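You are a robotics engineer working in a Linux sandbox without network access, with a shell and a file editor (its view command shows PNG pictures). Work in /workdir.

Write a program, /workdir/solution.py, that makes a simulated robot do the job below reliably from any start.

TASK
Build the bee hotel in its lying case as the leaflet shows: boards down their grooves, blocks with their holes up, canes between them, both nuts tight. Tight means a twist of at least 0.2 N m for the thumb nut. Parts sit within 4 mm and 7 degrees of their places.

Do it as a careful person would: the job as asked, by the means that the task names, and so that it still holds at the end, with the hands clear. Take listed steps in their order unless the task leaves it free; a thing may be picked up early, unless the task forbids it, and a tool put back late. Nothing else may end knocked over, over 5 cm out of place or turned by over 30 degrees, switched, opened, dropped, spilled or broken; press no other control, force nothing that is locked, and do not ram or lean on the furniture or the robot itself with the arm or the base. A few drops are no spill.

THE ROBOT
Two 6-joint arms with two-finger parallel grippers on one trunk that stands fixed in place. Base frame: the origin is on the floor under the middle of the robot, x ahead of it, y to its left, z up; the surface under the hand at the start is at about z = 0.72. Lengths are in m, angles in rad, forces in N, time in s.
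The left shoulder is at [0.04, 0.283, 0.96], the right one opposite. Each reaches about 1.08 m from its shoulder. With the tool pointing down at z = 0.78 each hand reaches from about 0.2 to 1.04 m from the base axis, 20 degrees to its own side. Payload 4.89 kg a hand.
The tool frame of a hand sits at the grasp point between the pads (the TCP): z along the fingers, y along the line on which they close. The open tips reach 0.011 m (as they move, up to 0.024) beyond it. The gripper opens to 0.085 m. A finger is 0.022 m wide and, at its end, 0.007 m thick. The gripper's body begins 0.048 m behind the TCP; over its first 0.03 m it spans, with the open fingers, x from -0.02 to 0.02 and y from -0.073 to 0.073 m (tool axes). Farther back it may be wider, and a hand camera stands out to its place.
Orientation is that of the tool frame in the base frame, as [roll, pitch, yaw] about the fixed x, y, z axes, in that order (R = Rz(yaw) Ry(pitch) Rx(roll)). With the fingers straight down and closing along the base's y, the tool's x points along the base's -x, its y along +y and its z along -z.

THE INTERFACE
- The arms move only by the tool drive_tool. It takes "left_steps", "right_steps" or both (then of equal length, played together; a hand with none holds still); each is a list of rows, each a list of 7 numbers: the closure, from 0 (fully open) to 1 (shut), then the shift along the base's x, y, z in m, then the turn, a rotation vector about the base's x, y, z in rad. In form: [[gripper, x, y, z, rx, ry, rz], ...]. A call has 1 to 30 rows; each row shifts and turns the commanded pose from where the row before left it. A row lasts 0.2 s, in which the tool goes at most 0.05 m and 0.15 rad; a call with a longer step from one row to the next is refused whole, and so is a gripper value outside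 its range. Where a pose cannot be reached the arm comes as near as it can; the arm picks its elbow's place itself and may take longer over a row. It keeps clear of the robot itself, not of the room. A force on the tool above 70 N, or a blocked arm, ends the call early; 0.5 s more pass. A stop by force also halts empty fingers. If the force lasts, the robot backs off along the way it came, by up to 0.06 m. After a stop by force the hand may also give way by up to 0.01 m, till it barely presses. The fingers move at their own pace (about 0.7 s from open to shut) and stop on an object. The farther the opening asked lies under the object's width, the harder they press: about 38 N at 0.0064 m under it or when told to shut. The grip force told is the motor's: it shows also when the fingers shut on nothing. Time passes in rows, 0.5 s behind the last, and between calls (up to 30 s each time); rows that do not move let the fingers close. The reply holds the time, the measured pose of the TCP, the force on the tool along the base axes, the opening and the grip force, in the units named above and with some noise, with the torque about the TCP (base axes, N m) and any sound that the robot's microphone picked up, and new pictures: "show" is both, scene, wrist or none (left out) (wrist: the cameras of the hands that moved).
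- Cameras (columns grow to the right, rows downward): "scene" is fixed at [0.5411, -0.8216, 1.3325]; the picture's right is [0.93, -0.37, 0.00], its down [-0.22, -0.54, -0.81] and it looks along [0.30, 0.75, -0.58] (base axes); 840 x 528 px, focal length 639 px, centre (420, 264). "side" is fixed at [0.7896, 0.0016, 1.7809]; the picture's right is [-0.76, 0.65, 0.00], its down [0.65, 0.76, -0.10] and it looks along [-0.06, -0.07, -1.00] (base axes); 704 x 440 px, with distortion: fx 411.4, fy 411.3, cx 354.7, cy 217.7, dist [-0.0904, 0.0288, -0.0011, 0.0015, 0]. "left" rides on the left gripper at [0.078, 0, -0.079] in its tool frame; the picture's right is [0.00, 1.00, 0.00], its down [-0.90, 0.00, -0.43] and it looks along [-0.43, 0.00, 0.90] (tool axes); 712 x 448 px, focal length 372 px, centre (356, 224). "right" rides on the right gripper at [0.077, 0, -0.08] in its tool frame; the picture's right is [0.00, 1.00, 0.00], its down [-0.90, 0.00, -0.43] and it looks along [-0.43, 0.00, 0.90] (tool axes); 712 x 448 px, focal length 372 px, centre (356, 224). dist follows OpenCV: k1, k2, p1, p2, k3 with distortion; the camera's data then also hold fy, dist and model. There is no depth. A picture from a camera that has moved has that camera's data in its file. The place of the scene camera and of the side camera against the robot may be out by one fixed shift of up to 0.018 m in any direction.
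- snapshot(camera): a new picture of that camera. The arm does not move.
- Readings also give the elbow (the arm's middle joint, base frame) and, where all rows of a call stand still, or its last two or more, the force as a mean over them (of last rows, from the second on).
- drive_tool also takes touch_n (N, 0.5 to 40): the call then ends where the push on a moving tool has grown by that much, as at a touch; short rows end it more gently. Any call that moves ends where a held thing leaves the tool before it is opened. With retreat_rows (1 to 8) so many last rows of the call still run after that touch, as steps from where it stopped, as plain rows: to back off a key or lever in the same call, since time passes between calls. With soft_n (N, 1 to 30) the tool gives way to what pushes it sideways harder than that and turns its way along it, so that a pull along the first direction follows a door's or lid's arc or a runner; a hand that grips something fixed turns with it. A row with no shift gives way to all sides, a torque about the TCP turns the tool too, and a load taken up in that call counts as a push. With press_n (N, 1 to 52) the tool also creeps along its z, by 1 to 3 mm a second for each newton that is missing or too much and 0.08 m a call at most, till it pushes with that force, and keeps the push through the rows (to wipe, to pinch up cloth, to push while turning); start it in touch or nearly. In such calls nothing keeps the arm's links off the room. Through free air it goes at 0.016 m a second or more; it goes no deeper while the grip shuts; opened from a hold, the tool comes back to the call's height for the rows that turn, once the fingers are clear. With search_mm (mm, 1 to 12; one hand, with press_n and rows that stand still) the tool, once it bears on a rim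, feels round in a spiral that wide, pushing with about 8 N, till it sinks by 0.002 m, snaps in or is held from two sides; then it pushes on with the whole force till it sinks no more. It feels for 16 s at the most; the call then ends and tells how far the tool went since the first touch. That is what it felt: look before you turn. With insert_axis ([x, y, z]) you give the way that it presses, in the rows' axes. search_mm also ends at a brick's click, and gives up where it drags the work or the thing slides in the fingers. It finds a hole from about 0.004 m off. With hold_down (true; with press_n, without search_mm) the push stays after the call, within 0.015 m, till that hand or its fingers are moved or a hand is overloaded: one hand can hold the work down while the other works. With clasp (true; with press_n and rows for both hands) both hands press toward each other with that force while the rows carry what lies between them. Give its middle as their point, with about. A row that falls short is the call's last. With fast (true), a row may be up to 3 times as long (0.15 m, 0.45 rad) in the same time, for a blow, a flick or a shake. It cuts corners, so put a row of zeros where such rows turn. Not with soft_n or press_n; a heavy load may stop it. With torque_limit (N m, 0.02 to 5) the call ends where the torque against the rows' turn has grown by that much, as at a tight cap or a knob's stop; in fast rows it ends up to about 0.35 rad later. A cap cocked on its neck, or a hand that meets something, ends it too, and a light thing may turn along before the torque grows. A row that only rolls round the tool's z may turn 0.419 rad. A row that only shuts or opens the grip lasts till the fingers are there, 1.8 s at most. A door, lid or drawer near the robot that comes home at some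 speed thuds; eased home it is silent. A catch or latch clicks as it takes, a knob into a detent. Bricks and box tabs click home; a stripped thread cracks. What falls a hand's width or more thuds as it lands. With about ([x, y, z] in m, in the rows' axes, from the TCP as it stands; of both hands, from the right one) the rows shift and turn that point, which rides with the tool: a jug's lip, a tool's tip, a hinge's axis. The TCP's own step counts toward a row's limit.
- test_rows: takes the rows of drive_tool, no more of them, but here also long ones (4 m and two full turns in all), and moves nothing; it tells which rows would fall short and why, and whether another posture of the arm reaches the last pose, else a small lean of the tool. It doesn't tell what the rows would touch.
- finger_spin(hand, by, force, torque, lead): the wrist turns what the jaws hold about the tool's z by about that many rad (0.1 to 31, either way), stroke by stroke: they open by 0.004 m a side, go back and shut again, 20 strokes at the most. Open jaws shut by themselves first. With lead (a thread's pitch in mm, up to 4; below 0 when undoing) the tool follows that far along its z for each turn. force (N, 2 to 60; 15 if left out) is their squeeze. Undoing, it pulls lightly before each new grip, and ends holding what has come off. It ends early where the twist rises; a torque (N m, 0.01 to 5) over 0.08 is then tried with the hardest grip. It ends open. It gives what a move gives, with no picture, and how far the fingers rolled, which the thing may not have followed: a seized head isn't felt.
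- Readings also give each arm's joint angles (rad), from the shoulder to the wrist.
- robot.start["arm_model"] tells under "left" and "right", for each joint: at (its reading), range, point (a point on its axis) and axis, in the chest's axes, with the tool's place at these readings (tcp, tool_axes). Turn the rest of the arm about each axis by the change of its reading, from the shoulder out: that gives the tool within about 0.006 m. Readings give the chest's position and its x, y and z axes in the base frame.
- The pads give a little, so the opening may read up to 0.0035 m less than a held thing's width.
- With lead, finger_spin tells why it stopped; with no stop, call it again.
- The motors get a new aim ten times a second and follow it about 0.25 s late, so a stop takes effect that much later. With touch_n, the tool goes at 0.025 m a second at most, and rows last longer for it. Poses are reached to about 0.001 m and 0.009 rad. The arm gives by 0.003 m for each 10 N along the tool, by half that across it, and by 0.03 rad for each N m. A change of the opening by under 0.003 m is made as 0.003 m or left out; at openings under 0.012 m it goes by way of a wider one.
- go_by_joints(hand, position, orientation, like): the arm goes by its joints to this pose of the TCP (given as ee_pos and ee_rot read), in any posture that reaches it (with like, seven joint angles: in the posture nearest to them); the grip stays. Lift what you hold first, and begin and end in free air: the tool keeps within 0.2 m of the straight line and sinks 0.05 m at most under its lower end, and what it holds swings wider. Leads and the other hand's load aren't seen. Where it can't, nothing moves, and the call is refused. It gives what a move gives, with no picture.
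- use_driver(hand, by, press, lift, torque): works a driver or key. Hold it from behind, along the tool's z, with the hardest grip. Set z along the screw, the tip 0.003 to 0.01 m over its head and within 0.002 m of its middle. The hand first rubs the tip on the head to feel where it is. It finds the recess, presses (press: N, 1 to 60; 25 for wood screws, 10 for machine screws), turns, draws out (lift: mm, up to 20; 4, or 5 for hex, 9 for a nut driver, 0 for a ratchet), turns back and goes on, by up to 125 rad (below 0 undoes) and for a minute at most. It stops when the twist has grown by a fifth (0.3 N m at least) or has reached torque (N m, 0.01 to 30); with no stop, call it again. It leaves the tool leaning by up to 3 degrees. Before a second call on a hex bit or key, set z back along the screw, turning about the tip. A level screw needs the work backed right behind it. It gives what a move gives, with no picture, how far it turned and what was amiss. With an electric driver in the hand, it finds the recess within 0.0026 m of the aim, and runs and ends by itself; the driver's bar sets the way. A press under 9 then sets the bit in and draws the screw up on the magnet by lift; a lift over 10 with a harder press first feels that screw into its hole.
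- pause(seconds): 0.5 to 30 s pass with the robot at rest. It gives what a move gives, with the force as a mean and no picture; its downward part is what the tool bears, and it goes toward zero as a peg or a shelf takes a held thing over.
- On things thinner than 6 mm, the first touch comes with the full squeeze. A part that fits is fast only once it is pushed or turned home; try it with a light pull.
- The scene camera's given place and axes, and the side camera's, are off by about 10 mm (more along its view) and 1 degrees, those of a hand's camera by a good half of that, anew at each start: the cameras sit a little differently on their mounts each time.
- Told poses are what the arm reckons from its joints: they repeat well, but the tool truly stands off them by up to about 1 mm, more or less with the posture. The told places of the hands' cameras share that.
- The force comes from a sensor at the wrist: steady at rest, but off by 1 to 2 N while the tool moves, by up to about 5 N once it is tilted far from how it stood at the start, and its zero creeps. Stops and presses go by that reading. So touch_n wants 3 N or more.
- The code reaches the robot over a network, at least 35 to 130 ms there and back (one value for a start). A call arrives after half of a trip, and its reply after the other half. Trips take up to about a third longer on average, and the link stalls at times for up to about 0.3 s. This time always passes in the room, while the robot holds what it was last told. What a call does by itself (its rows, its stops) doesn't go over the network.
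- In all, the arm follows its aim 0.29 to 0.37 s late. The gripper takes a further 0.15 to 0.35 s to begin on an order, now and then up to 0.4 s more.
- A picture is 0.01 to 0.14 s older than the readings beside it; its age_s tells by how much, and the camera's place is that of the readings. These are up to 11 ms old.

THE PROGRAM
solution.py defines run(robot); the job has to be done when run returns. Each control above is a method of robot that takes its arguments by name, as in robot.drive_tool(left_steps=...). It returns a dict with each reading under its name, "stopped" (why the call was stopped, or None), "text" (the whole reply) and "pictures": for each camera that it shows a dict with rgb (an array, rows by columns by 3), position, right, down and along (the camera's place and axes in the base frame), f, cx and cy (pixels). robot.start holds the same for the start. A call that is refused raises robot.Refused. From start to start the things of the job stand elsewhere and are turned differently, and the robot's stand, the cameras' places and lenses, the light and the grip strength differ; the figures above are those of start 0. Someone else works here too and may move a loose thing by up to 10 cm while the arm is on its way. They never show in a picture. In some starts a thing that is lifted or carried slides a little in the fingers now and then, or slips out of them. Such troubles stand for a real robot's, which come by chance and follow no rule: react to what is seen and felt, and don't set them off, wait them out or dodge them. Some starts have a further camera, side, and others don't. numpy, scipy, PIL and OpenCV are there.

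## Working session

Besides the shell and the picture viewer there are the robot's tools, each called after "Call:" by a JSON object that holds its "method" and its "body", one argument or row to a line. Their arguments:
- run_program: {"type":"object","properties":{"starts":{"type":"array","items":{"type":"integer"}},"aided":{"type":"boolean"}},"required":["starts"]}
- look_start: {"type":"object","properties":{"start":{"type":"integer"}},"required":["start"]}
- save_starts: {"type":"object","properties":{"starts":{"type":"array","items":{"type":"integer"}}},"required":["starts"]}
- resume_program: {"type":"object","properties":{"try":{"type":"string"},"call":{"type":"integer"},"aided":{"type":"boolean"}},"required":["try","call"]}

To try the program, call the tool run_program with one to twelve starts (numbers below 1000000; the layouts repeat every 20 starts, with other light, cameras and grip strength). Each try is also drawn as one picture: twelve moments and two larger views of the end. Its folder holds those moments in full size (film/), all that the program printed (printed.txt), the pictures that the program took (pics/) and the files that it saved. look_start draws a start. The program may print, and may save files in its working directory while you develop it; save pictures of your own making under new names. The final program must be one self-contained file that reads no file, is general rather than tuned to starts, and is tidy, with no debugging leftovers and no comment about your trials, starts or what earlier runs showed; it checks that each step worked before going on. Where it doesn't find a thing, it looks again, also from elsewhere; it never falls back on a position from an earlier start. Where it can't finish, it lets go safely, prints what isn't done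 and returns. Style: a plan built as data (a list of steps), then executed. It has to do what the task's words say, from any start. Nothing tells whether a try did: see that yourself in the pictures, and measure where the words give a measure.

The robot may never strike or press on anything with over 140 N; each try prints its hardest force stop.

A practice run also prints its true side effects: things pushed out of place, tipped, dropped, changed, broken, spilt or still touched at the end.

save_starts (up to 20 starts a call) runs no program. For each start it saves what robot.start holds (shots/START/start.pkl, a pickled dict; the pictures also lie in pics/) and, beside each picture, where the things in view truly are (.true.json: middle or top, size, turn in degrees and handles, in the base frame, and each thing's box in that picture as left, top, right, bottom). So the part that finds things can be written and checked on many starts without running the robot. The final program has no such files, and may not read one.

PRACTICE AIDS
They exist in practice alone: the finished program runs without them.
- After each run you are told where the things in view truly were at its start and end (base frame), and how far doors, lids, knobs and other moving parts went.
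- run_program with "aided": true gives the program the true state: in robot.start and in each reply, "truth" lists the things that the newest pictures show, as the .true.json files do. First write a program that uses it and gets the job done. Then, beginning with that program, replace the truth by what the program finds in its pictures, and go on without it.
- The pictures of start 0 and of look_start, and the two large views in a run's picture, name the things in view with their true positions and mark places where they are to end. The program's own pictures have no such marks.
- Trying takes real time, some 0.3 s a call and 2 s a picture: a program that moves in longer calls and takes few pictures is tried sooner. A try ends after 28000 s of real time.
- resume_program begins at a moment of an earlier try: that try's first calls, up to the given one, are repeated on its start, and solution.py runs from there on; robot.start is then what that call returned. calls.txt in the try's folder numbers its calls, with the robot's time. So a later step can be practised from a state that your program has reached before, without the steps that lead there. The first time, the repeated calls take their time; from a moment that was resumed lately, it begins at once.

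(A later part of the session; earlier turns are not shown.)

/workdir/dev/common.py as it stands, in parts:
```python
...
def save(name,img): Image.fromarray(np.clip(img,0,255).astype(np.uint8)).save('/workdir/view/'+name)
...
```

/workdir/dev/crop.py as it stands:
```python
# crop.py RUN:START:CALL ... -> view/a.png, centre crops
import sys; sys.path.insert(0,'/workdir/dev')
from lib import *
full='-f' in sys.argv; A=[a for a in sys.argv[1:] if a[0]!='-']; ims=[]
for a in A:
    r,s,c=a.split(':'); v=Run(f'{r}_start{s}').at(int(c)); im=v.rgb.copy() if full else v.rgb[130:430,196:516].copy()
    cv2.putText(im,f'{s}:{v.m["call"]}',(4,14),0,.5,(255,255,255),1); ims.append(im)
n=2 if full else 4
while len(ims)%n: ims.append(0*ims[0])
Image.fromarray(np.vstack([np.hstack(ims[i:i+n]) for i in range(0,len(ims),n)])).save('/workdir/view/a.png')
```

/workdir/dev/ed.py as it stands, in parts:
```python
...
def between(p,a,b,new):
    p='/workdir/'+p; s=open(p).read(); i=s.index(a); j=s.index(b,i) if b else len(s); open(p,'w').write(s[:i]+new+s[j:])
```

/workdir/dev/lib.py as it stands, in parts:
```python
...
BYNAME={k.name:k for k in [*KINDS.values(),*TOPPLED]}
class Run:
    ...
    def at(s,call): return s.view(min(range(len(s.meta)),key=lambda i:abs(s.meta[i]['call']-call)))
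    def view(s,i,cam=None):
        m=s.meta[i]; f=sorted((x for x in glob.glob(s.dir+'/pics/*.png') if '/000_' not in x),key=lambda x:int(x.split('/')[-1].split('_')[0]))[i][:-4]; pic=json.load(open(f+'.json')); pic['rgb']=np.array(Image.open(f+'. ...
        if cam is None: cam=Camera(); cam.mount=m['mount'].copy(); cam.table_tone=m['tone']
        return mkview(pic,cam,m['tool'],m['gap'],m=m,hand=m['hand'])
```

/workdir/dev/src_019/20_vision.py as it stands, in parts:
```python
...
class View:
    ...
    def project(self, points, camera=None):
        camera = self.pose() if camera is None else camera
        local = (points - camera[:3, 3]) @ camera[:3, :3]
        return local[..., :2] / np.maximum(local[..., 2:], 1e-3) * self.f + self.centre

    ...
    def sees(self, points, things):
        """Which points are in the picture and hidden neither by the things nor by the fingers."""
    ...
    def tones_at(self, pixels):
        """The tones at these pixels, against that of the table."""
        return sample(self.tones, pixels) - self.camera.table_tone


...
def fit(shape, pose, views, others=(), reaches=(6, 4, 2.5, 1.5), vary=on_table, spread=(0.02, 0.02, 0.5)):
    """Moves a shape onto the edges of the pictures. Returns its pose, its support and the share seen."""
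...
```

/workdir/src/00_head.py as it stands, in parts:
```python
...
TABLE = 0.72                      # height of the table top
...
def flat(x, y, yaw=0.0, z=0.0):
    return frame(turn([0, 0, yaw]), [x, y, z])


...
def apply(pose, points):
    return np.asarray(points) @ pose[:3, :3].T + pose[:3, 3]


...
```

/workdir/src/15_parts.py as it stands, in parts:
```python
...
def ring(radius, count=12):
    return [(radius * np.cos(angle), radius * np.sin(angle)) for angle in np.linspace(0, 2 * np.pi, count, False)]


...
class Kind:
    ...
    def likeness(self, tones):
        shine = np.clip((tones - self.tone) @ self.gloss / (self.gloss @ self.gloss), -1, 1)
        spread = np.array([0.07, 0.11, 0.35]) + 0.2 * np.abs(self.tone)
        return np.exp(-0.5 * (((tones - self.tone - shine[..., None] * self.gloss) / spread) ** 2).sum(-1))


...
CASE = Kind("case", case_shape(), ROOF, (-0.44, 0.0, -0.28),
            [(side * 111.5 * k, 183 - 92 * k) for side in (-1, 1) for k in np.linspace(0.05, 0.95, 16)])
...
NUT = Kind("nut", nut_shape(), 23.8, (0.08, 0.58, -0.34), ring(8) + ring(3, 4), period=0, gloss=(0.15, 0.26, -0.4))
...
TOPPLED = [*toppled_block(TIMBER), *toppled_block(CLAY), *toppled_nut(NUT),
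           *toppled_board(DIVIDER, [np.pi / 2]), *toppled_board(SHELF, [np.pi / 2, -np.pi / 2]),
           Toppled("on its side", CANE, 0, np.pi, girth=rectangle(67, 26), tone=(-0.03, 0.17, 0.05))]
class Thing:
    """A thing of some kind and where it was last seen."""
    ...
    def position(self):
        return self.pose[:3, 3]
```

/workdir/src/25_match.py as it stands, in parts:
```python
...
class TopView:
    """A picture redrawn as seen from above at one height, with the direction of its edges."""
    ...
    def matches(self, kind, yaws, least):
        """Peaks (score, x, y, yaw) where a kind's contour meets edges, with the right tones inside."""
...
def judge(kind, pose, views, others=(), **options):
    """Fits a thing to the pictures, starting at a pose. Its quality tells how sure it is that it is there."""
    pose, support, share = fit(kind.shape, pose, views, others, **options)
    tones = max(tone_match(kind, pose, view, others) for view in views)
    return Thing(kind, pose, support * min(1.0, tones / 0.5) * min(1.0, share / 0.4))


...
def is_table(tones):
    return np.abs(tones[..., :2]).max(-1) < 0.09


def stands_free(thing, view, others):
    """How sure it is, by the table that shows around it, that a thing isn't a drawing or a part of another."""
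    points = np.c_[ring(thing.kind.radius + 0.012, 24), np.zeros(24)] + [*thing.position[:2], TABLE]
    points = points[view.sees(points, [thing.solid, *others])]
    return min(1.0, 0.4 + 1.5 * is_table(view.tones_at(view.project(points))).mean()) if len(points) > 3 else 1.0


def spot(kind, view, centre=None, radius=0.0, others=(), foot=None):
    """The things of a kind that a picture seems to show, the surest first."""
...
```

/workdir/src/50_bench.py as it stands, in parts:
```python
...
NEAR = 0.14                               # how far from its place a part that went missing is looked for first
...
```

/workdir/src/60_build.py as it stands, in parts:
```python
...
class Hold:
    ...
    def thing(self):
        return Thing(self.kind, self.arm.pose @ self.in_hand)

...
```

View /workdir/view/a.png

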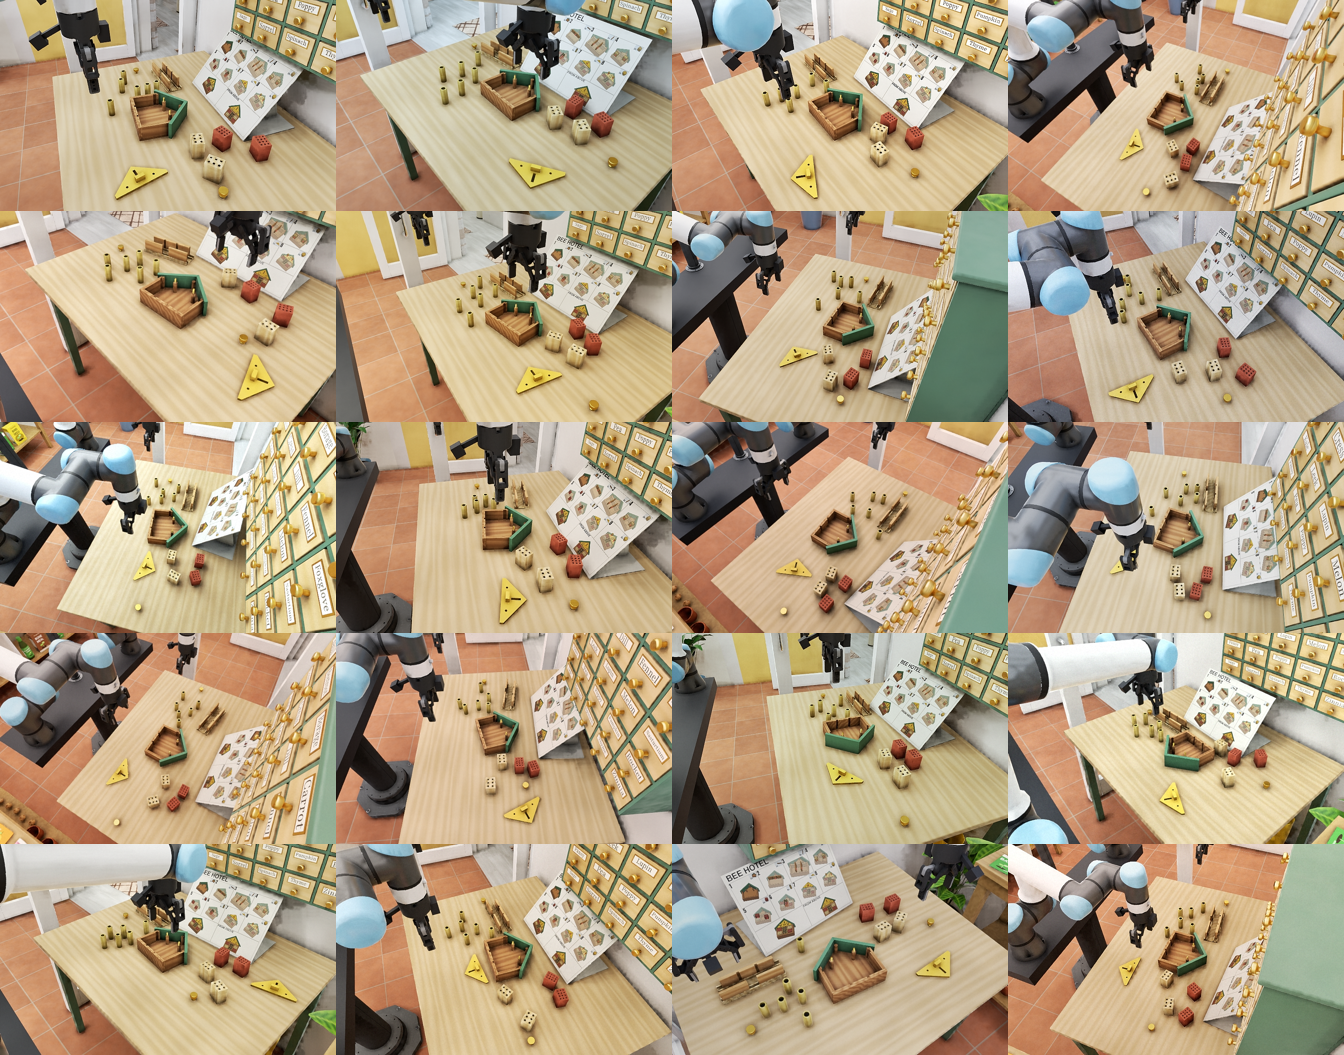

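```bash
cd /workdir/dev && cat t20.py; cat t23.py | head -40; cat > t24.py <<'E'
from lib import *
def share(thing, view, others, extra):
    points = np.c_[ring(thing.kind.radius + extra, 24), np.zeros(24)] + [*thing.position[:2], TABLE]
    points = points[view.sees(points, [thing.solid, *others])]
    return (is_table(view.tones_at(view.project(points))).mean(), len(points)) if len(points) else (np.nan,0)
def solids(m):
    c=m['case']; return [(CASE.shape,c)]+[(BYNAME[k].shape,T) for k,T in m['loose'] if 'nut' not in k]+[(BYNAME[k].shape,c@T) for k,T in m['built'].values()]
R=Run('023_start3')
for c in [428,430,432,434,436,515,517,519,525,527,530,532,541,544,546,553,555,558,564,566,569,571,584,586,589]:
    v=R.at(c); o=solids(v.m)
    for k in [k for k in TOPPLED if k.part is NUT]:
        for t in spot(k,v,others=o)[:3]:
            if t.quality>.5: print(v.m['call'],k.name,(t.position[:2]*1e3).round(),f'{t.quality:.2f}',['%.2f/%d'%share(t,v,o,e) for e in (.012,.03,.045)])
E
python t24.py
```

```text
from lib import *
for s,call in (6,103),(10,100),(12,113),(21,111),(29,61),(33,131),(38,61):
    R=Run(f'020_start{s}'); i=[k for k,m in enumerate(R.meta) if m['call']==call][0]; V=[R.view(k) for k in (i-2,i-1,i)]; m=V[-1].m
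    S=start(s%20)
    class Rb: start=S; Refused=Exception
    B=Builder(Rb); b=B.bench; b.case=Thing(CASE,m['case']); b.rack=Thing(RACK,m['rack']); b.sides=m['sides']; b.loose=[Thing(BYNAME[t[0]],t[1]) for t in m['loose']]; b.built={k:Thing(BYNAME[t[0]],t[1]) for k,t in m['built'].items()}
    t=[t for t in m['truth'] if t['name'].split()[-1] in ('shelf','divider') and t['tilt']>15][0]
    new=[x for x in b.review(V,np.array(t['centre'])) if x.kind.part in (SHELF,DIVIDER) and x.kind in TOPPLED]
    print(s,t['name'],t['centre'],t['tilt'],[(x.kind.name,(x.position*1e3).round(),round(x.quality,2),round(np.degrees(np.arccos(x.pose[2,2])))) for x in new])
    print('   hints',[(x.kind.name,(x.position*1e3).round(),round(x.quality,2),round(np.degrees(np.arccos(x.pose[2,2])))) for x in b.hints[:2]])
    for x in new:
        for G in TURNING_GRIPS,GRIPS:
            c=B.chooser.to_lift([x],G); print('   ',c.arm and (c.arm.name,round(c.cost,2),round(np.degrees(c.grip.lean)),(apply(c.grip.hold,[0,0,tip_reach(c.grip.width)])*1e3).round(1)))
# toppled nuts/canes lying close to the case: can they be lifted?
from t2 import *
import collections
rng=np.random.default_rng(1); res=collections.defaultdict(list)
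for n in range(int(sys.argv[1])):
  for k in [k for k in TOPPLED if k.name in ('nut on its side','cane on its side')]+[NUT]:
    s=rng.integers(20); B=world(s); b=B.bench; C=B.chooser; b.loose=[]
    while 1:
        t=Thing(k,b.case.pose@flat(rng.uniform(-.17,.17),rng.uniform(-.07,.25),rng.uniform(0,6.28)))
        d=CASE.shape.distance(apply(inverse(b.case.pose)@t.pose,k.corners*[1,1,0]+.004*UP)).min()
        if .001<d<.04: break
    res[k.name].append((round(d*1e3),C.to_lift([t]).arm is not None))
for k,v in res.items(): print(k,np.mean([o for _,o in v]).round(2),sorted(d for d,o in v if not o))
428 nut on its rim [ 959. -256.] 0.72 ['0.08/24', '0.00/24', '0.14/22']
428 nut on its rim [981. -24.] 0.71 ['0.12/24', '0.04/24', '0.00/24']
428 nut on its rim [1102. -235.] 0.69 ['0.20/20', '0.28/18', '0.18/17']
428 nut on its side [974. -38.] 0.75 ['0.08/24', '0.08/24', '0.00/24']
428 nut on its side [980. -25.] 0.72 ['0.12/24', '0.04/24', '0.04/24']
428 nut on its side [1102. -231.] 0.67 ['0.29/21', '0.15/20', '0.17/18']
428 nut upside down [974. -36.] 0.71 ['0.08/24', '0.04/24', '0.00/24']
428 nut upside down [1091. -214.] 0.64 ['0.48/21', '0.17/24', '0.10/20']
428 nut upside down [1076. -243.] 0.63 ['0.50/16', '0.19/16', '0.12/16']
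430 nut on its rim [974.   9.] 0.74 ['0.09/22', '0.04/24', '0.04/24']
430 nut on its rim [ 951. -233.] 0.72 ['0.08/24', '0.12/24', '0.21/24']
430 nut on its rim [ 959. -224.] 0.67 ['0.08/24', '0.00/24', '0.17/24']
430 nut on its side [ 953. -235.] 0.77 ['0.08/24', '0.04/24', '0.21/24']
430 nut on its side [973.   8.] 0.73 ['0.00/21', '0.00/24', '0.04/24']
430 nut on its side [ 958. -225.] 0.71 ['0.04/24', '0.04/24', '0.17/24']
430 nut upside down [ 959. -228.] 0.60 ['0.12/24', '0.08/24', '0.12/24']
432 nut on its rim [ 948. -214.] 0.82 ['0.04/23', '0.14/22', '0.22/18']
432 nut on its rim [ 948. -207.] 0.76 ['0.09/23', '0.15/20', '0.28/18']
432 nut on its rim [ 955. -187.] 0.72 ['0.18/17', '0.06/16', '0.13/15']
432 nut on its side [ 943. -222.] 0.77 ['0.09/22', '0.21/24', '0.30/20']
432 nut on its side [ 958. -191.] 0.73 ['0.10/21', '0.00/17', '0.25/16']
432 nut on its side [1093. -156.] 0.59 ['0.30/23', '0.19/21', '0.08/12']
436 nut on its rim [ 717. -223.] 0.75 ['0.93/14', '1.00/15', '0.88/16']
436 nut on its rim [ 721. -216.] 0.73 ['0.86/14', '0.93/15', '1.00/14']
436 nut on its side [ 724. -220.] 0.81 ['0.92/13', '0.93/15', '0.94/16']
436 nut on its side [ 724. -220.] 0.79 ['0.92/13', '0.93/15', '0.94/16']
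436 nut upside down [ 725. -221.] 0.85 ['1.00/12', '0.94/16', '0.94/16']
515 nut on its rim [975. -26.] 0.74 ['0.04/24', '0.00/24', '0.00/24']
515 nut on its rim [ 949. -264.] 0.73 ['0.04/24', '0.17/24', '0.25/24']
515 nut on its rim [973. -37.] 0.72 ['0.00/24', '0.04/24', '0.04/24']
515 nut on its side [973. -38.] 0.74 ['0.00/24', '0.08/24', '0.04/24']
515 nut on its side [978. -25.] 0.72 ['0.04/24', '0.04/24', '0.00/24']
515 nut on its side [1102. -230.] 0.70 ['0.27/22', '0.20/20', '0.22/18']
515 nut upside down [975. -11.] 0.71 ['0.08/24', '0.00/24', '0.00/24']
515 nut upside down [974. -36.] 0.71 ['0.12/24', '0.04/24', '0.00/24']
517 nut on its rim [ 948. -237.] 0.76 ['0.04/24', '0.12/24', '0.25/24']
517 nut on its rim [979.  12.] 0.70 ['0.14/21', '0.04/24', '0.00/24']
517 nut on its rim [ 959. -224.] 0.65 ['0.04/24', '0.00/24', '0.17/24']
517 nut on its side [ 953. -235.] 0.78 ['0.08/24', '0.04/24', '0.21/24']
517 nut on its side [973.   6.] 0.78 ['0.00/22', '0.00/24', '0.04/24']
517 nut on its side [ 955. -224.] 0.72 ['0.04/24', '0.00/24', '0.21/24']
517 nut upside down [972.  -8.] 0.72 ['0.14/21', '0.00/24', '0.00/24']
517 nut upside down [ 959. -228.] 0.57 ['0.08/24', '0.00/24', '0.12/24']
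519 nut on its rim [ 952. -206.] 0.80 ['0.04/23', '0.05/20', '0.22/18']
519 nut on its rim [ 946. -219.] 0.77 ['0.00/23', '0.17/24', '0.30/20']
519 nut on its rim [ 958. -192.] 0.74 ['0.09/23', '0.00/18', '0.25/16']
519 nut on its side [ 942. -222.] 0.78 ['0.14/22', '0.21/24', '0.30/20']
519 nut on its side [ 957. -188.] 0.74 ['0.05/19', '0.19/16', '0.19/16']
519 nut on its side [1074. -179.] 0.63 ['0.40/20', '0.21/24', '0.04/24']
519 nut upside down [ 952. -206.] 0.66 ['0.14/21', '0.05/22', '0.22/18']
525 nut on its rim [969.   7.] 0.70 ['0.05/22', '0.04/24', '0.12/24']
525 nut on its rim [ 947. -248.] 0.65 ['0.08/24', '0.12/24', '0.25/24']
525 nut on its rim [1113. -166.] 0.59 ['0.24/21', '0.21/24', '0.21/24']
525 nut on its side [ 951. -231.] 0.69 ['0.08/24', '0.00/24', '0.21/24']
525 nut on its side [973.   9.] 0.68 ['0.09/22', '0.04/24', '0.04/24']
525 nut on its side [ 948. -247.] 0.66 ['0.04/24', '0.12/24', '0.25/24']
525 nut upside down [ 942. -227.] 0.56 ['0.00/24', '0.17/24', '0.29/24']
527 nut on its rim [ 934. -230.] 0.72 ['0.00/24', '0.39/18', '0.50/16']
527 nut on its rim [1045. -160.] 0.54 ['0.22/23', '0.21/24', '0.11/19']
527 nut on its side [ 934. -230.] 0.65 ['0.08/24', '0.33/18', '0.50/16']
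527 nut on its side [1052. -132.] 0.52 ['0.21/24', '0.25/24', '0.09/22']
527 nut on its side [1048. -152.] 0.51 ['0.29/24', '0.17/24', '0.25/20']
527 nut upside down [ 936. -224.] 0.55 ['0.08/24', '0.25/20', '0.41/17']
530 nut on its rim [ 937. -253.] 0.67 ['0.04/24', '0.21/24', '0.29/24']
530 nut on its rim [1055. -211.] 0.61 ['0.29/14', '0.14/14', '0.29/14']
530 nut on its rim [1049. -230.] 0.51 ['0.21/24', '0.22/18', '0.19/16']
530 nut on its side [ 932. -262.] 0.69 ['0.04/24', '0.29/24', '0.38/24']
530 nut on its side [ 936. -251.] 0.67 ['0.00/24', '0.25/24', '0.38/24']
530 nut on its side [1055. -212.] 0.60 ['0.33/15', '0.07/14', '0.29/14']
530 nut upside down [ 937. -234.] 0.51 ['0.08/24', '0.21/24', '0.38/24']
532 nut on its rim [ 939. -246.] 0.63 ['0.08/24', '0.21/24', '0.29/24']
532 nut on its rim [ 948. -230.] 0.59 ['0.12/24', '0.12/24', '0.25/24']
532 nut on its rim [ 953. -215.] 0.59 ['0.17/24', '0.04/23', '0.23/22']
532 nut on its side [ 938. -248.] 0.70 ['0.08/24', '0.25/24', '0.29/24']
532 nut on its side [ 950. -231.] 0.62 ['0.08/24', '0.04/24', '0.21/24']
532 nut on its side [ 952. -218.] 0.55 ['0.00/24', '0.09/23', '0.23/22']
532 nut upside down [ 939. -249.] 0.69 ['0.04/24', '0.25/24', '0.29/24']
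532 nut upside down [ 942. -240.] 0.53 ['0.04/24', '0.17/24', '0.29/24']
541 nut on its rim [ 971. -221.] 0.62 ['0.00/24', '0.21/24', '0.29/24']
541 nut on its side [ 970. -220.] 0.66 ['0.08/24', '0.21/24', '0.29/24']
544 nut on its rim [ 965. -219.] 0.72 ['0.06/16', '0.43/14', '0.50/14']
544 nut on its rim [ 974. -249.] 0.64 ['0.04/24', '0.28/18', '0.44/16']
544 nut on its rim [ 976. -233.] 0.60 ['0.06/18', '0.25/16', '0.43/14']
544 nut on its side [ 964. -219.] 0.65 ['0.06/16', '0.43/14', '0.50/14']
544 nut on its side [ 975. -248.] 0.64 ['0.00/24', '0.22/18', '0.44/16']
544 nut on its side [ 973. -236.] 0.59 ['0.05/20', '0.31/16', '0.47/15']
546 nut on its rim [ 989. -232.] 0.58 ['0.08/24', '0.08/24', '0.17/24']
546 nut on its rim [1218. -159.] 0.54 ['0.40/20', '0.19/16', '0.20/15']
546 nut on its rim [ 990. -250.] 0.53 ['0.08/24', '0.08/24', '0.17/23']
546 nut on its side [ 981. -231.] 0.56 ['0.21/24', '0.04/24', '0.25/24']
546 nut on its side [ 990. -250.] 0.56 ['0.12/24', '0.04/24', '0.17/23']
546 nut on its side [ 988. -231.] 0.56 ['0.04/24', '0.00/24', '0.17/24']
546 nut upside down [ 976. -259.] 0.53 ['0.21/24', '0.12/24', '0.25/24']
553 nut on its rim [1010. -225.] 0.72 ['0.04/24', '0.17/24', '0.25/24']
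553 nut on its rim [1022. -238.] 0.68 ['0.04/23', '0.00/24', '0.17/24']
553 nut on its rim [1025. -228.] 0.63 ['0.00/24', '0.00/24', '0.17/24']
553 nut on its side [1010. -222.] 0.73 ['0.08/24', '0.17/24', '0.25/24']
553 nut on its side [1024. -237.] 0.67 ['0.00/24', '0.08/24', '0.17/24']
553 nut on its side [1024. -229.] 0.60 ['0.08/24', '0.04/24', '0.17/24']
553 nut upside down [997. -28.] 0.68 ['0.09/22', '0.00/18', '0.12/16']
553 nut upside down [1015. -228.] 0.60 ['0.04/24', '0.04/24', '0.25/24']
555 nut on its rim [1018. -240.] 0.59 ['0.00/24', '0.04/24', '0.29/21']
555 nut on its side [1014. -225.] 0.60 ['0.04/24', '0.04/24', '0.25/24']
555 nut on its side [1020. -238.] 0.59 ['0.04/24', '0.00/24', '0.19/21']
555 nut upside down [1010. -221.] 0.67 ['0.00/24', '0.00/24', '0.21/24']
555 nut upside down [997.  -1.] 0.64 ['0.14/22', '0.04/23', '0.00/20']
564 nut on its rim [1005.    8.] 0.68 ['0.05/21', '0.00/18', '0.00/16']
564 nut on its rim [1022. -229.] 0.65 ['0.00/23', '0.00/24', '0.17/24']
564 nut on its rim [1031. -230.] 0.57 ['0.04/24', '0.04/24', '0.08/24']
564 nut on its side [1025. -240.] 0.64 ['0.04/24', '0.04/24', '0.17/24']
564 nut on its side [1031. -231.] 0.63 ['0.04/23', '0.00/24', '0.08/24']
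564 nut on its side [1023. -226.] 0.62 ['0.09/23', '0.08/24', '0.17/24']
564 nut upside down [1015. -254.] 0.60 ['0.12/24', '0.12/24', '0.29/24']
564 nut upside down [1008.   -0.] 0.60 ['0.24/21', '0.00/22', '0.00/18']
564 nut upside down [1016. -222.] 0.57 ['0.13/23', '0.00/24', '0.17/24']
566 nut on its rim [1011. -220.] 0.61 ['0.12/24', '0.08/24', '0.32/19']
566 nut on its rim [1017. -235.] 0.57 ['0.08/24', '0.00/18', '0.35/17']
566 nut on its side [1015. -233.] 0.65 ['0.04/24', '0.05/19', '0.35/17']
566 nut on its side [1010. -220.] 0.59 ['0.17/24', '0.12/24', '0.30/20']
566 nut upside down [1008. -218.] 0.58 ['0.04/24', '0.08/24', '0.27/22']
569 nut on its rim [1018. -234.] 0.56 ['0.15/13', '0.00/12', '0.42/12']
569 nut on its side [1016. -234.] 0.58 ['0.00/14', '0.00/13', '0.42/12']
569 nut on its side [1015. -248.] 0.57 ['0.17/18', '0.27/15', '0.43/14']
569 nut on its side [ 986. -217.] 0.54 ['0.58/12', '0.50/12', '0.58/12']
569 nut upside down [1011. -260.] 0.59 ['0.04/24', '0.22/18', '0.38/16']
571 nut on its rim [1032. -232.] 0.52 ['0.05/22', '0.08/24', '0.00/24']
571 nut on its rim [1021. -230.] 0.52 ['0.09/23', '0.00/24', '0.17/24']
571 nut on its side [1025. -226.] 0.60 ['0.00/23', '0.00/24', '0.17/24']
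571 nut on its side [1018. -259.] 0.55 ['0.04/24', '0.08/24', '0.25/24']
571 nut upside down [1010. -214.] 0.56 ['0.04/24', '0.04/24', '0.25/24']
571 nut upside down [1015. -257.] 0.50 ['0.04/23', '0.04/24', '0.25/24']
584 nut on its rim [1049. -199.] 0.67 ['0.00/24', '0.00/22', '0.10/21']
584 nut on its rim [1051. -213.] 0.61 ['0.04/24', '0.00/24', '0.00/22']
584 nut on its rim [1043. -228.] 0.59 ['0.08/24', '0.00/24', '0.08/24']
584 nut on its side [1033. -192.] 0.76 ['0.09/23', '0.17/24', '0.23/22']
584 nut on its side [1046. -206.] 0.66 ['0.17/23', '0.00/23', '0.09/22']
584 nut on its side [1043. -227.] 0.64 ['0.04/24', '0.00/24', '0.08/24']
584 nut upside down [1032. -231.] 0.70 ['0.05/22', '0.00/24', '0.21/24']
586 nut on its rim [1035. -194.] 0.65 ['0.12/24', '0.00/24', '0.21/24']
586 nut on its rim [1035. -207.] 0.61 ['0.00/24', '0.00/24', '0.21/24']
586 nut on its side [1032. -208.] 0.62 ['0.04/24', '0.08/24', '0.21/24']
586 nut on its side [1041. -200.] 0.60 ['0.08/24', '0.00/24', '0.12/24']
586 nut upside down [1024. -185.] 0.67 ['0.08/24', '0.12/24', '0.25/24']
586 nut upside down [1029. -216.] 0.60 ['0.08/24', '0.04/24', '0.21/24']
586 nut upside down [1048.   32.] 0.59 ['0.14/14', '0.20/15', '0.08/13']
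```

```bash
cd /workdir/dev && cat > t25.py <<'E'
from lib import *
def share(thing, view, others):
    points = np.array([(x,y,0) for m in (.012,.03) for x,y in ring(thing.kind.radius + m, 24)]) + [*thing.position[:2], TABLE]
    points = points[view.sees(points, [thing.solid, *others])]
    return (round(float(is_table(view.tones_at(view.project(points))).mean()),2), len(points)) if len(points) else (1,0)
res=[]
for d in sorted(glob.glob('/workdir/runs/01[568]_*')+glob.glob('/workdir/runs/022_*')):
    try: R=Run(d.split('/')[-1])
    except Exception as e: print(d,e); continue
    M=[m for m in R.meta if len(m['loose'])>12]
    if not M: continue
    m=M[0]; o=[(CASE.shape,m['case'])]+[(BYNAME[k].shape,T) for k,T in m['loose'] if k not in('nut','shelf','divider')]
    for k,T in m['loose']:
        if k!='nut': continue
        t=Thing(NUT,T); r=[]
        for i,x in enumerate(R.meta):
            if x['by'].startswith('visit/scan') or x['by'].startswith('visit/<list') and x['tool'][2,3]>.99:
                if x['call']>m['call']: break
                v=R.view(i); c=m['cams'][v.hand]; v.camera.mount=c[0]; v.camera.table_tone=c[1]
                if v.sees(apply(T,NUT.face),o).all(): r.append(share(t,v,o))
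        res.append((min(r) if r else (1,0),d[-12:],(T[:2,3]*1e3).round(),r))
for r in sorted(res,key=lambda r:r[0])[:12]: print(r)
print(len(res))
E
python t25.py
```

```text
((0.03, 37), '015_start211', array([1033., -216.]), [(0.05, 44), (0.03, 37)])
((0.81, 47), '018_start226', array([ 882., -418.]), [(0.87, 38), (0.81, 47), (0.88, 24)])
((0.84, 44), '022_start238', array([656., 303.]), [(0.84, 44)])
((0.85, 46), '022_start240', array([ 838., -473.]), [(0.9, 42), (0.85, 46), (0.91, 22)])
((0.85, 48), '022_start246', array([ 882., -418.]), [(0.89, 38), (0.85, 48), (0.92, 26)])
((0.86, 44), '018_start232', array([657., 353.]), [(0.86, 44)])
((0.87, 45), '016_start218', array([656., 303.]), [(0.87, 45)])
((0.88, 34), '015_start211', array([ 926., -390.]), [(0.98, 42), (0.96, 45), (0.88, 34)])
((0.88, 41), '022_start244', array([ 733., -453.]), [(0.88, 41), (0.93, 44), (1.0, 48)])
((0.88, 48), '016_start221', array([ 842., -527.]), [(0.97, 36), (0.98, 44), (0.88, 48)])
((0.89, 44), '016_start212', array([657., 354.]), [(0.89, 44)])
((0.89, 45), '018_start233', array([ 939., -395.]), [(0.9, 42), (0.89, 45), (0.94, 35)])
96
```

```bash
cd /workdir/dev && python crop.py -f 023:3:413 023:3:418 && ./lg 023 3 408 419 200; ./lg 023 2 425 440 200;  ./lg 023 5 480 495 200 | grep -v "^\[[0-9]* [0-9.]*\] [rl] n"
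```

```text
[408 805.8] r n15 (449.4 -449.1 1000.4) e (-0.6 0.9 0.4) (-0 -2 -0) F (-0.4 0.3 1.1) Mz 0.01 g85.3/0 
[409 809.5] l n15 (815.2 317.9 842.2) e (-0.1 -2.0 -0.9) (-6 2 -5) F (0.5 -0.2 1.2) Mz -0.01 g56.4/0 
[410 809.5] track nut True q0.75 (816.5 322.4 720.0)(0 0 985)
[411 811.5] l n5 (814.1 320.3 783.3) e (-0.6 0.6 0.2) (4 -1 4) F (0.8 0.8 1.1) Mz -0.03 g41.6/0 
[412 813.8] l n8 to5 (814.7 319.4 755.0) e (-0.0 -0.3 -0.1) (4 -1 4) F (0.8 0.1 0.1) Mz 0.00 g41.6/0 
[413 813.8] track nut False q0.75 (816.5 322.4 720.0)(0 0 985)
[413 813.8] TROUBLE grasp the nut is not between the fingers
[414 815.4] l n1 (814.7 319.4 755.0) e (-0.8 0.3 0.1) (4 -1 4) F (1.0 0.2 0.2) Mz 0.00 g47.6/0 
[415 816.9] l n4 (814.6 319.0 784.8) e (-0.9 -0.1 -0.1) (4 -1 4) F (0.1 0.0 0.5) Mz -0.04 g47.6/0 
[416 818.1] l n2 (815.2 319.6 838.4) e (-0.3 0.5 0.6) (4 -1 4) F (0.7 0.1 0.0) Mz 0.00 g47.6/0 
[417 823.4] l n23 (818.9 293.7 900.2) e (0.3 1.2 0.2) (-7 -2 0) F (0.0 0.4 0.2) Mz -0.01 g85.3/0 
[418 823.4] review 1 views at (817 322): hints 
[418 823.4] TRUTH [(' gable', 731, -103, 783, 0), ('mb nut', 724, 323, 732, 0)]
[419 829.5] l n12 (399.7 199.2 999.1) e (-0.3 -0.8 -0.9) (6 0 6) F (0.6 0.6 0.6) Mz 0.00 g85.3/0 
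[425 737.1] track nut True q0.89 (796.8 -497.1 720.0)(0 0 -396)
[426 739.4] r n1 (797.3 -497.4 754.8) e (-0.2 -0.5 -0.1) (-1 -5 1) F (-0.2 0.7 0.6) Mz 0.04 g26.0/28 
[427 740.9] r n4 (797.7 -497.5 785.2) e (0.2 -0.6 0.3) (-1 -5 1) F (0.0 0.5 -0.3) Mz 0.01 g26.0/28 part (366.6 122.2 30.7)(0 0 1253) 
[428 741.9] r n2 (797.1 -497.7 842.5) e (-0.4 -0.8 -0.1) (-1 -5 1) F (0.2 0.2 -0.8) Mz 0.01 g26.0/28 part (366.8 121.6 88.0)(0 0 1253) 
[428 741.9] fetch ==== left nut: right lean 0
[429 745.2] DROP left nut (817 -90 813)
[429 745.2] TROUBLE screw_on dropped
[430 747.7] r n9 (847.2 -89.9 900.3) e (0.6 -0.3 0.3) (-2 2 -2) F (0.1 0.5 0.1) Mz 0.01 g85.2/0 
[432 752.0] r n18 (804.0 -62.3 900.3) e (-0.2 0.1 0.3) (-0 -4 -3) F (0.0 0.0 0.2) Mz 0.02 g85.2/0 
[435 760.0] r n33 (800.3 -116.5 900.2) e (-3.9 0.4 0.2) (6 -3 1) F (0.2 0.4 -0.1) Mz 0.03 g85.2/0 
[436 760.0] review 3 views at (817 -90): nut on its rim(801 -175 778)0.83 hints 
[436 760.0] TRUTH [(' gable', 835, -133, 783, 0), ('mb nut', 760, 264, 732, 0)]
[436 760.0] search done None
[436 760.0] TROUBLE draw_rack the left nut is out of reach
[436 760.0] TROUBLE draw_rack the left nut is out of reach
[436 760.0] TROUBLE draw_rack the left nut is out of reach
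[436 760.0] TROUBLE draw_rack the left nut is out of reach
[436 760.0] TROUBLE draw_rack the left nut is out of reach
[436 760.0] TROUBLE draw_rack the left nut is out of reach
[437 792.1] r n15 (449.1 -450.7 1000.5) e (-0.9 -0.7 0.5) (-1 -11 -2) F (0.1 0.7 0.5) Mz 0.03 g85.2/0 
[481 1129.9] track nut True q0.86 (560.8 28.2 720.0)(0 0 -462)
[484 1135.0] fetch ==== right nut: left lean 0
[485 1137.5] DROP right nut (783 -104 820)
[485 1137.5] TROUBLE screw_on dropped
[493 1157.4] review 3 views at (783 -104): nut on its rim(755 -41 778)0.73 hints 
[493 1157.4] TRUTH [(' gable', 800, -59, 783, 0), ('mb nut', 756, -42, 791, 90)]
[493 1157.4] search done None
[493 1157.4] TROUBLE draw_rack the right nut is out of reach
[493 1157.4] TROUBLE draw_rack the right nut is out of reach
[493 1157.4] TROUBLE draw_rack the right nut is out of reach
[493 1157.4] TROUBLE draw_rack the right nut is out of reach
[493 1157.4] TROUBLE draw_rack the right nut is out of reach
[493 1157.4] TROUBLE draw_rack the right nut is out of reach
```

View /workdir/view/a.png

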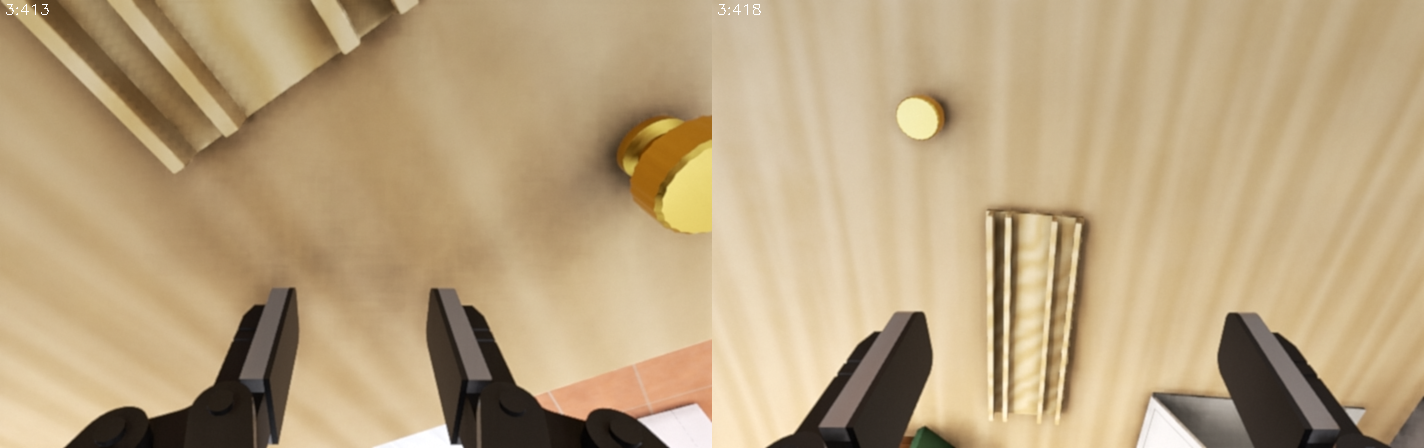

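```bash
cd /workdir/dev && cat > t26.py <<'E'
from lib import *
R=Run('023_start3'); v=R.at(418); m=v.m
o=[(CASE.shape,m['case'])]+[(BYNAME[k].shape,T) for k,T in m['loose']]
print(m['call'],[(k,T[:3,3]) for k,T in m['loose']], m['tone'])
P=flat(.724,.323,0,TABLE)
print(v.project(apply(P,[0,0,.024])))
tn=v.tones_at(v.project(apply(P,NUT.face))); print(tn.mean(0),NUT.likeness(tn).mean())
print([(t.position,t.quality) for t in spot(NUT,v,np.array([.817,.322,.72]),NEAR,o,0)])
print(judge(NUT,P,[v],o).__dict__, fit(NUT.shape,P,[v],o)[1:])
top=TopView(v,TABLE+.024,.0016,P[:3,3],.1); print(top.matches(NUT,[0],.01))
E
python t26.py
```

```text
418 [('nut upside down', array([ 0.724, -0.222,  0.72 ]))] [0.114 0.256 5.105]
[204.518 118.961]
[-0.084 -0.002  0.366] 0.27447815743650017
[(array([0.724, 0.323, 0.72 ]), np.float64(0.426044911633893)), (array([0.798, 0.251, 0.72 ]), np.float64(0.16223025970184327)), (array([0.822, 0.255, 0.72 ]), np.float64(0.15982255035994652)), (array([0.798, 0.225, 0.72 ]), np.float64(0.12820853341674618)), (array([0.797, 0.21 , 0.72 ]), np.float64(0.11477410968532334)), (array([0.797, 0.188, 0.72 ]), np.float64(0.10258299980902123))]
{'kind': <lib.Kind object at 0x7fdc038ea580>, 'pose': array([[ 0.998,  0.064,  0.   ,  0.724],
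       [-0.064,  0.998,  0.   ,  0.323],
       [ 0.   ,  0.   ,  1.   ,  0.72 ],
       [ 0.   ,  0.   ,  0.   ,  1.   ]]), 'quality': np.float64(0.4188941238453685)} (np.float64(0.7600507060472889), np.float64(0.6410256410256411))
[(np.float32(0.2680491), np.float64(0.7232000000000001), np.float64(0.32220000000000004), np.float32(0.0)), (np.float32(0.1454668), np.float64(0.8), np.float64(0.2534), np.float32(0.0)), (np.float32(0.07910699), np.float64(0.8), np.float64(0.2294), np.float32(0.0)), (np.float32(0.07435084), np.float64(0.7936), np.float64(0.2406), np.float32(0.0)), (np.float32(0.066911645), np.float64(0.808), np.float64(0.2838), np.float32(0.0)), (np.float32(0.05701851), np.float64(0.7696000000000001), np.float64(0.2566), np.float32(0.0)), (np.float32(0.04521219), np.float64(0.7648), np.float64(0.2822), np.float32(0.0)), (np.float32(0.041516773), np.float64(0.7104), np.float64(0.3446), np.float32(0.0)), (np.float32(0.039527327), np.float64(0.7888), np.float64(0.3254), np.float32(0.0)), (np.float32(0.03901007), np.float64(0.7888), np.float64(0.2854), np.float32(0.0)), (np.float32(0.037296474), np.float64(0.7888), np.float64(0.3126), np.float32(0.0)), (np.float32(0.035621997), np.float64(0.7088), np.float64(0.3014), np.float32(0.0)), (np.float32(0.033694748), np.float64(0.6432), np.float64(0.2726), np.float32(0.0)), (np.float32(0.033220705), np.float64(0.7888), np.float64(0.3398), np.float32(0.0)), (np.float32(0.03193231), np.float64(0.7568), np.float64(0.3126), np.float32(0.0)), (np.float32(0.030847395), np.float64(0.7552), np.float64(0.2326), np.float32(0.0)), (np.float32(0.030437995), np.float64(0.7536), np.float64(0.2406), np.float32(0.0)), (np.float32(0.029555283), np.float64(0.8096), np.float64(0.311), np.float32(0.0)), (np.float32(0.0290338), np.float64(0.808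), np.float64(0.2998), np.float32(0.0)), (np.float32(0.028058754), np.float64(0.7344), np.float64(0.3542), np.float32(0.0)), (np.float32(0.026776668), np.float64(0.8192), np.float64(0.2534), np.float32(0.0)), (np.float32(0.02426044), np.float64(0.7408), np.float64(0.2998), np.float32(0.0)), (np.float32(0.023253333), np.float64(0.712), np.float64(0.3718), np.float32(0.0)), (np.float32(0.022522109), np.float64(0.7568), np.float64(0.2534), np.float32(0.0)), (np.float32(0.022431834), np.float64(0.8096), np.float64(0.3302), np.float32(0.0)), (np.float32(0.021986859), np.float64(0.7632), np.float64(0.2326), np.float32(0.0)), (np.float32(0.019110046), np.float64(0.7568), np.float64(0.3446), np.float32(0.0)), (np.float32(0.017977946), np.float64(0.7744), np.float64(0.231), np.float32(0.0)), (np.float32(0.016347833), np.float64(0.7136), np.float64(0.231), np.float32(0.0)), (np.float32(0.015802713), np.float64(0.7568), np.float64(0.3366), np.float32(0.0)), (np.float32(0.015523376), np.float64(0.8224), np.float64(0.231), np.float32(0.0)), (np.float32(0.015371676), np.float64(0.64), np.float64(0.36860000000000004), np.float32(0.0)), (np.float32(0.015107465), np.float64(0.6816), np.float64(0.2982), np.float32(0.0)), (np.float32(0.015007359), np.float64(0.7904), np.float64(0.37660000000000005), np.float32(0.0)), (np.float32(0.014750158), np.float64(0.7584), np.float64(0.375), np.float32(0.0)), (np.float32(0.014683586), np.float64(0.8096), np.float64(0.3798), np.float32(0.0)), (np.float32(0.0138565535), np.float64(0.8096), np.float64(0.3526), np.float32(0.0)), (np.float32(0.013535185), np.float64(0.68), np.float64(0.24860000000000002), np.float32(0.0)), (np.float32(0.013317803), np.float64(0.7152000000000001), np.float64(0.25980000000000003), np.float32(0.0)), (np.float32(0.012759045),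 np.float64(0.6624), np.float64(0.3718), np.float32(0.0)), (np.float32(0.012604886), np.float64(0.6992), np.float64(0.3734), np.float32(0.0)), (np.float32(0.01242824), np.float64(0.744), np.float64(0.3734), np.float32(0.0)), (np.float32(0.012413364), np.float64(0.6832), np.float64(0.3174), np.float32(0.0)), (np.float32(0.0122639565), np.float64(0.7408), np.float64(0.279), np.float32(0.0)), (np.float32(0.012143779), np.float64(0.7008), np.float64(0.2326), np.float32(0.0)), (np.float32(0.012128677), np.float64(0.6816), np.float64(0.2806), np.float32(0.0)), (np.float32(0.0119189955), np.float64(0.6624), np.float64(0.359), np.float32(0.0)), (np.float32(0.011499495), np.float64(0.6432), np.float64(0.31420000000000003), np.float32(0.0)), (np.float32(0.0112416465), np.float64(0.6848), np.float64(0.335), np.float32(0.0)), (np.float32(0.011159108), np.float64(0.68), np.float64(0.231), np.float32(0.0)), (np.float32(0.011014622), np.float64(0.736), np.float64(0.247), np.float32(0.0)), (np.float32(0.010790716), np.float64(0.768), np.float64(0.37660000000000005), np.float32(0.0)), (np.float32(0.010747847), np.float64(0.736), np.float64(0.231), np.float32(0.0)), (np.float32(0.010479717), np.float64(0.6848), np.float64(0.34940000000000004), np.float32(0.0)), (np.float32(0.010296052), np.float64(0.7664), np.float64(0.31420000000000003), np.float32(0.0))]
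```

```bash
cd /workdir/dev && cat > t27.py <<'E'
from lib import *
res=[]
for d in sorted(glob.glob('/workdir/runs/01[68]_*')+glob.glob('/workdir/runs/02[23]_*')):
    R=Run(d.split('/')[-1]); M=[m for m in R.meta if len(m['loose'])>12]
    if not M: continue
    m0=M[0]
    for i,x in enumerate(R.meta):
        m=x if x['call']>m0['call'] else m0
        if x['tool'][2,3]<.83: continue
        nuts=[T for k,T in m['loose'] if k=='nut' and np.linalg.norm(T[:2,3]-x['tool'][:2,3])<.25]
        if not nuts: continue
        v=R.view(i); c=m['cams'][v.hand]; v.camera.mount=c[0]; v.camera.table_tone=c[1]
        o=[(CASE.shape,m['case'])]+[(BYNAME[k].shape,T) for k,T in m['loose'] if k not in('nut',)]
        for T in nuts:
            if v.sees(apply(T,NUT.face),o).all():
                p,s,sh=fit(NUT.shape,T,[v],o)
                if s>.5:
                    tn=v.tones_at(v.project(apply(p,NUT.face))); res.append((*tn.mean(0),NUT.likeness(tn).mean(),s,int(d[-3:].lstrip('art')),x['call'],x['tool'][2,3]))
res=np.array(res); np.save('/tmp/nt.npy',res); print(len(res),(res[:,3]<.5).mean()); print(res[np.argsort(res[:,3])][:30]); print(np.percentile(res[:,:3],[1,10,50,90,99],axis=0))
E
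python t27.py
```

```text
521 0.005758157389635317
[[ -0.146  -0.015   0.316   0.187   0.817  12.    331.      0.9  ]
 [ -0.117   0.007   0.289   0.284   0.821  12.    373.      0.9  ]
 [ -0.089   0.017   0.251   0.357   0.749 218.     67.      0.852]
 [ -0.054   0.091   0.202   0.552   0.863 229.     69.      0.853]
 [ -0.065   0.105   0.269   0.554   0.801 236.     44.      0.852]
 [ -0.079   0.084   0.167   0.559   0.755 228.     67.      0.852]
 [ -0.045   0.111   0.163   0.604   0.8   220.    127.      0.851]
 [ -0.098   0.142   0.202   0.654   0.843  38.     69.      0.851]
 [ -0.049   0.151   0.208   0.688   0.904 238.     69.      0.852]
 [  0.183   0.717  -0.893   0.694   0.803 231.    137.      0.876]
 [  0.181   0.777  -0.943   0.719   0.864 213.    151.      0.877]
 [  0.112   0.477  -0.401   0.725   0.632 232.    545.      0.85 ]
 [ -0.025   0.245   0.215   0.769   0.917 239.    204.      0.877]
 [ -0.006   0.347   0.082   0.784   0.794 223.    142.      0.877]
 [ -0.012   0.288   0.107   0.786   0.802 238.    314.      0.885]
 [ -0.052   0.18    0.142   0.789   0.765  12.    334.      0.9  ]
 [ -0.016   0.26    0.063   0.793   0.784 238.    183.      0.9  ]
 [  0.056   0.513  -0.08    0.797   0.77    3.    485.      0.844]
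 [ -0.015   0.336   0.135   0.797   0.857 219.    144.      0.876]
 [ -0.016   0.279   0.083   0.806   0.773  10.     49.      1.   ]
 [ -0.016   0.275   0.074   0.806   0.79   38.    276.      0.884]
 [ -0.056   0.196   0.185   0.807   0.815  12.    376.      0.9  ]
 [ -0.031   0.226   0.125   0.818   0.823  38.    211.      0.883]
 [ -0.021   0.265   0.101   0.821   0.762 239.      7.      0.999]
 [ -0.102   0.222   0.152   0.823   0.888 216.     44.      0.851]
 [ -0.021   0.308   0.165   0.823   0.867 219.    188.      0.876]
 [ -0.03    0.247   0.161   0.823   0.777 236.     67.      0.852]
 [ -0.01    0.368   0.075   0.826   0.783 212.    137.      0.876]
 [ -0.021   0.316   0.136   0.834   0.84  219.      7.      1.   ]
 [ -0.003   0.434   0.054   0.835   0.892 243.      7.      1.   ]]
[[-0.087  0.106 -0.637]
 [-0.024  0.317 -0.402]
 [ 0.031  0.494 -0.173]
 [ 0.112  0.61   0.072]
 [ 0.193  0.753  0.207]]
```

```bash
cd /workdir && cp -r src dev/src_023 && cat dev/ed.py && cd dev && python - <<'E'
from ed import *
between('src/25_match.py','def stands_free','def spot','''def stands_free(thing, view, others):
    """Whether enough table shows round a nut or a toppled part for it not to be a drawing or a bit of another thing."""
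    if thing.kind is not NUT and thing.kind not in TOPPLED:
        return True
    points = np.array([(x, y, 0) for margin in (0.012, 0.03) for x, y in ring(thing.kind.radius + margin, 24)])
    points += [*thing.position[:2], TABLE]
    points = points[view.sees(points, [thing.solid, *others])]
    return len(points) < 12 or is_table(view.tones_at(view.project(points))).mean() > 0.42


''')
E
tail -32 ../src/25_match.py; sed -n 1,30p t2.py
```

```text
def sub(p,a,b):
    p='/workdir/'+p; s=open(p).read(); assert s.count(a)==1,(p,a,s.count(a)); open(p,'w').write(s.replace(a,b))
def between(p,a,b,new):
    p='/workdir/'+p; s=open(p).read(); i=s.index(a); j=s.index(b,i) if b else len(s); open(p,'w').write(s[:i]+new+s[j:])
        poses.append(fit(kind.shape, poses[0], views, others, vary=freely, spread=[0.01] * 3 + [0.1] * 3)[0])
    qualities = [np.mean([judge(kind, pose, [view], others, reaches=(3, 2, 1.5)).quality for view in views]) - doubt
                 for pose, doubt in zip(poses, (0.0, 0.06))]
    return Thing(kind, poses[np.argmax(qualities)], max(qualities) - 0.1 * (len(views) == 1))


def is_table(tones):
    return np.abs(tones[..., :2]).max(-1) < 0.09


def stands_free(thing, view, others):
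    """Whether enough table shows round a nut or a toppled part for it not to be a drawing or a bit of another thing."""
    if thing.kind is not NUT and thing.kind not in TOPPLED:
        return True
    points = np.array([(x, y, 0) for margin in (0.012, 0.03) for x, y in ring(thing.kind.radius + margin, 24)])
    points += [*thing.position[:2], TABLE]
    points = points[view.sees(points, [thing.solid, *others])]
    return len(points) < 12 or is_table(view.tones_at(view.project(points))).mean() > 0.42


def spot(kind, view, centre=None, radius=0.0, others=(), foot=None):
    """The things of a kind that a picture seems to show, the surest first."""
    step, z = 0.0016 if kind.radius < 0.06 else 0.0026, TABLE + (kind.feet[0] if foot is None else foot)
    top = TopView(view, z + np.median(kind.contour[0][:, 2]), step, centre, radius + kind.radius)
    yaws = np.arange(0, kind.period, 1.8 * step / kind.radius) if kind.period else [0.0]
    found = [max((judge(kind, flat(x, y, yaw, z) @ doubt, [view], others) for doubt in kind.doubts), key=quality_of)
             for _, x, y, yaw in top.matches(kind, yaws, 0.08)[:4 if kind.part is not kind else 10]]
    for thing in found if kind is NUT and z == TABLE else ():
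        thing.quality *= stands_free(thing, view, others)
    return sorted(found, key=quality_of, reverse=True)


from lib import *
import sys
class R: Refused=KeyError
def world(s):
    r=R(); r.start=start(s); r.start.setdefault('stopped',None); B=Builder(r); tr=[tthing(t) for t in truth(s)]; b=B.bench
    b.case=[t for t in tr if t.kind is CASE][0]; b.loose=[t for t in tr if t.kind is not CASE]; W=pickle.load(open('/workdir/dev/worlds.pkl','rb'))[s]; b.sides=list(W['sides']); b.loose+=[Thing(NUT,p) for p in W['nut']]
    b.rack=Thing(RACK,[t for t in tr if t.kind is SHELF][0].pose); b.rack_home=b.rack.pose; return B
if __name__=='__main__':
  for s in (map(int,sys.argv[1:]) if sys.argv[1:] else range(20)):
    B=world(s); b=B.bench; C=B.chooser; out=[]; t0=time.time()
    for step in PLAN[1:]:
        for k in range(3):
            th=[t for t in b.loose if t.kind is step.kind]
            if not th: break
            c=C.to_seat(step,th)
            if c.arm:
                b.loose.remove(c.thing); b.built[step.label]=Thing(step.kind,c.place)
                if c.grip.lean: out.append(f'{step.kind.name[:4]}:{c.arm.name[0]}{np.degrees(c.grip.lean):.0f}')
                break
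            c=C.to_lift(th)
            if c.arm:
                b.loose.remove(c.thing); p=C.free_place(c.arm,step.kind,c.grip,step); out.append(f'{step.kind.name[:4]}:RELAY{c.arm.name[0]}{np.degrees(c.grip.lean):.0f}'+(str(p[:2,3].round(2)) if p is not None else 'NONE'))
                if p is not None: b.loose.append(Thing(step.kind,p))
            else:
                h=C.to_lift([x for x in b.in_rack() if x.kind is not step.kind]); m=C.rack_motion(step,h) if h.arm else None
                if m is None: out.append(f'{step.label} STUCK {h.arm}'); break
                mid=apply(b.rack.pose,(0,-.024,0)); out.append(f'DRAG{np.linalg.norm(apply(m,mid)-mid)*1e3:.0f}/{np.degrees(heading(m)):.0f}')
                for t in [b.rack,*b.in_rack()]: t.pose=m@t.pose
    print(s,' '.join(out),f'{time.time()-t0:.0f}s',flush=True)
```

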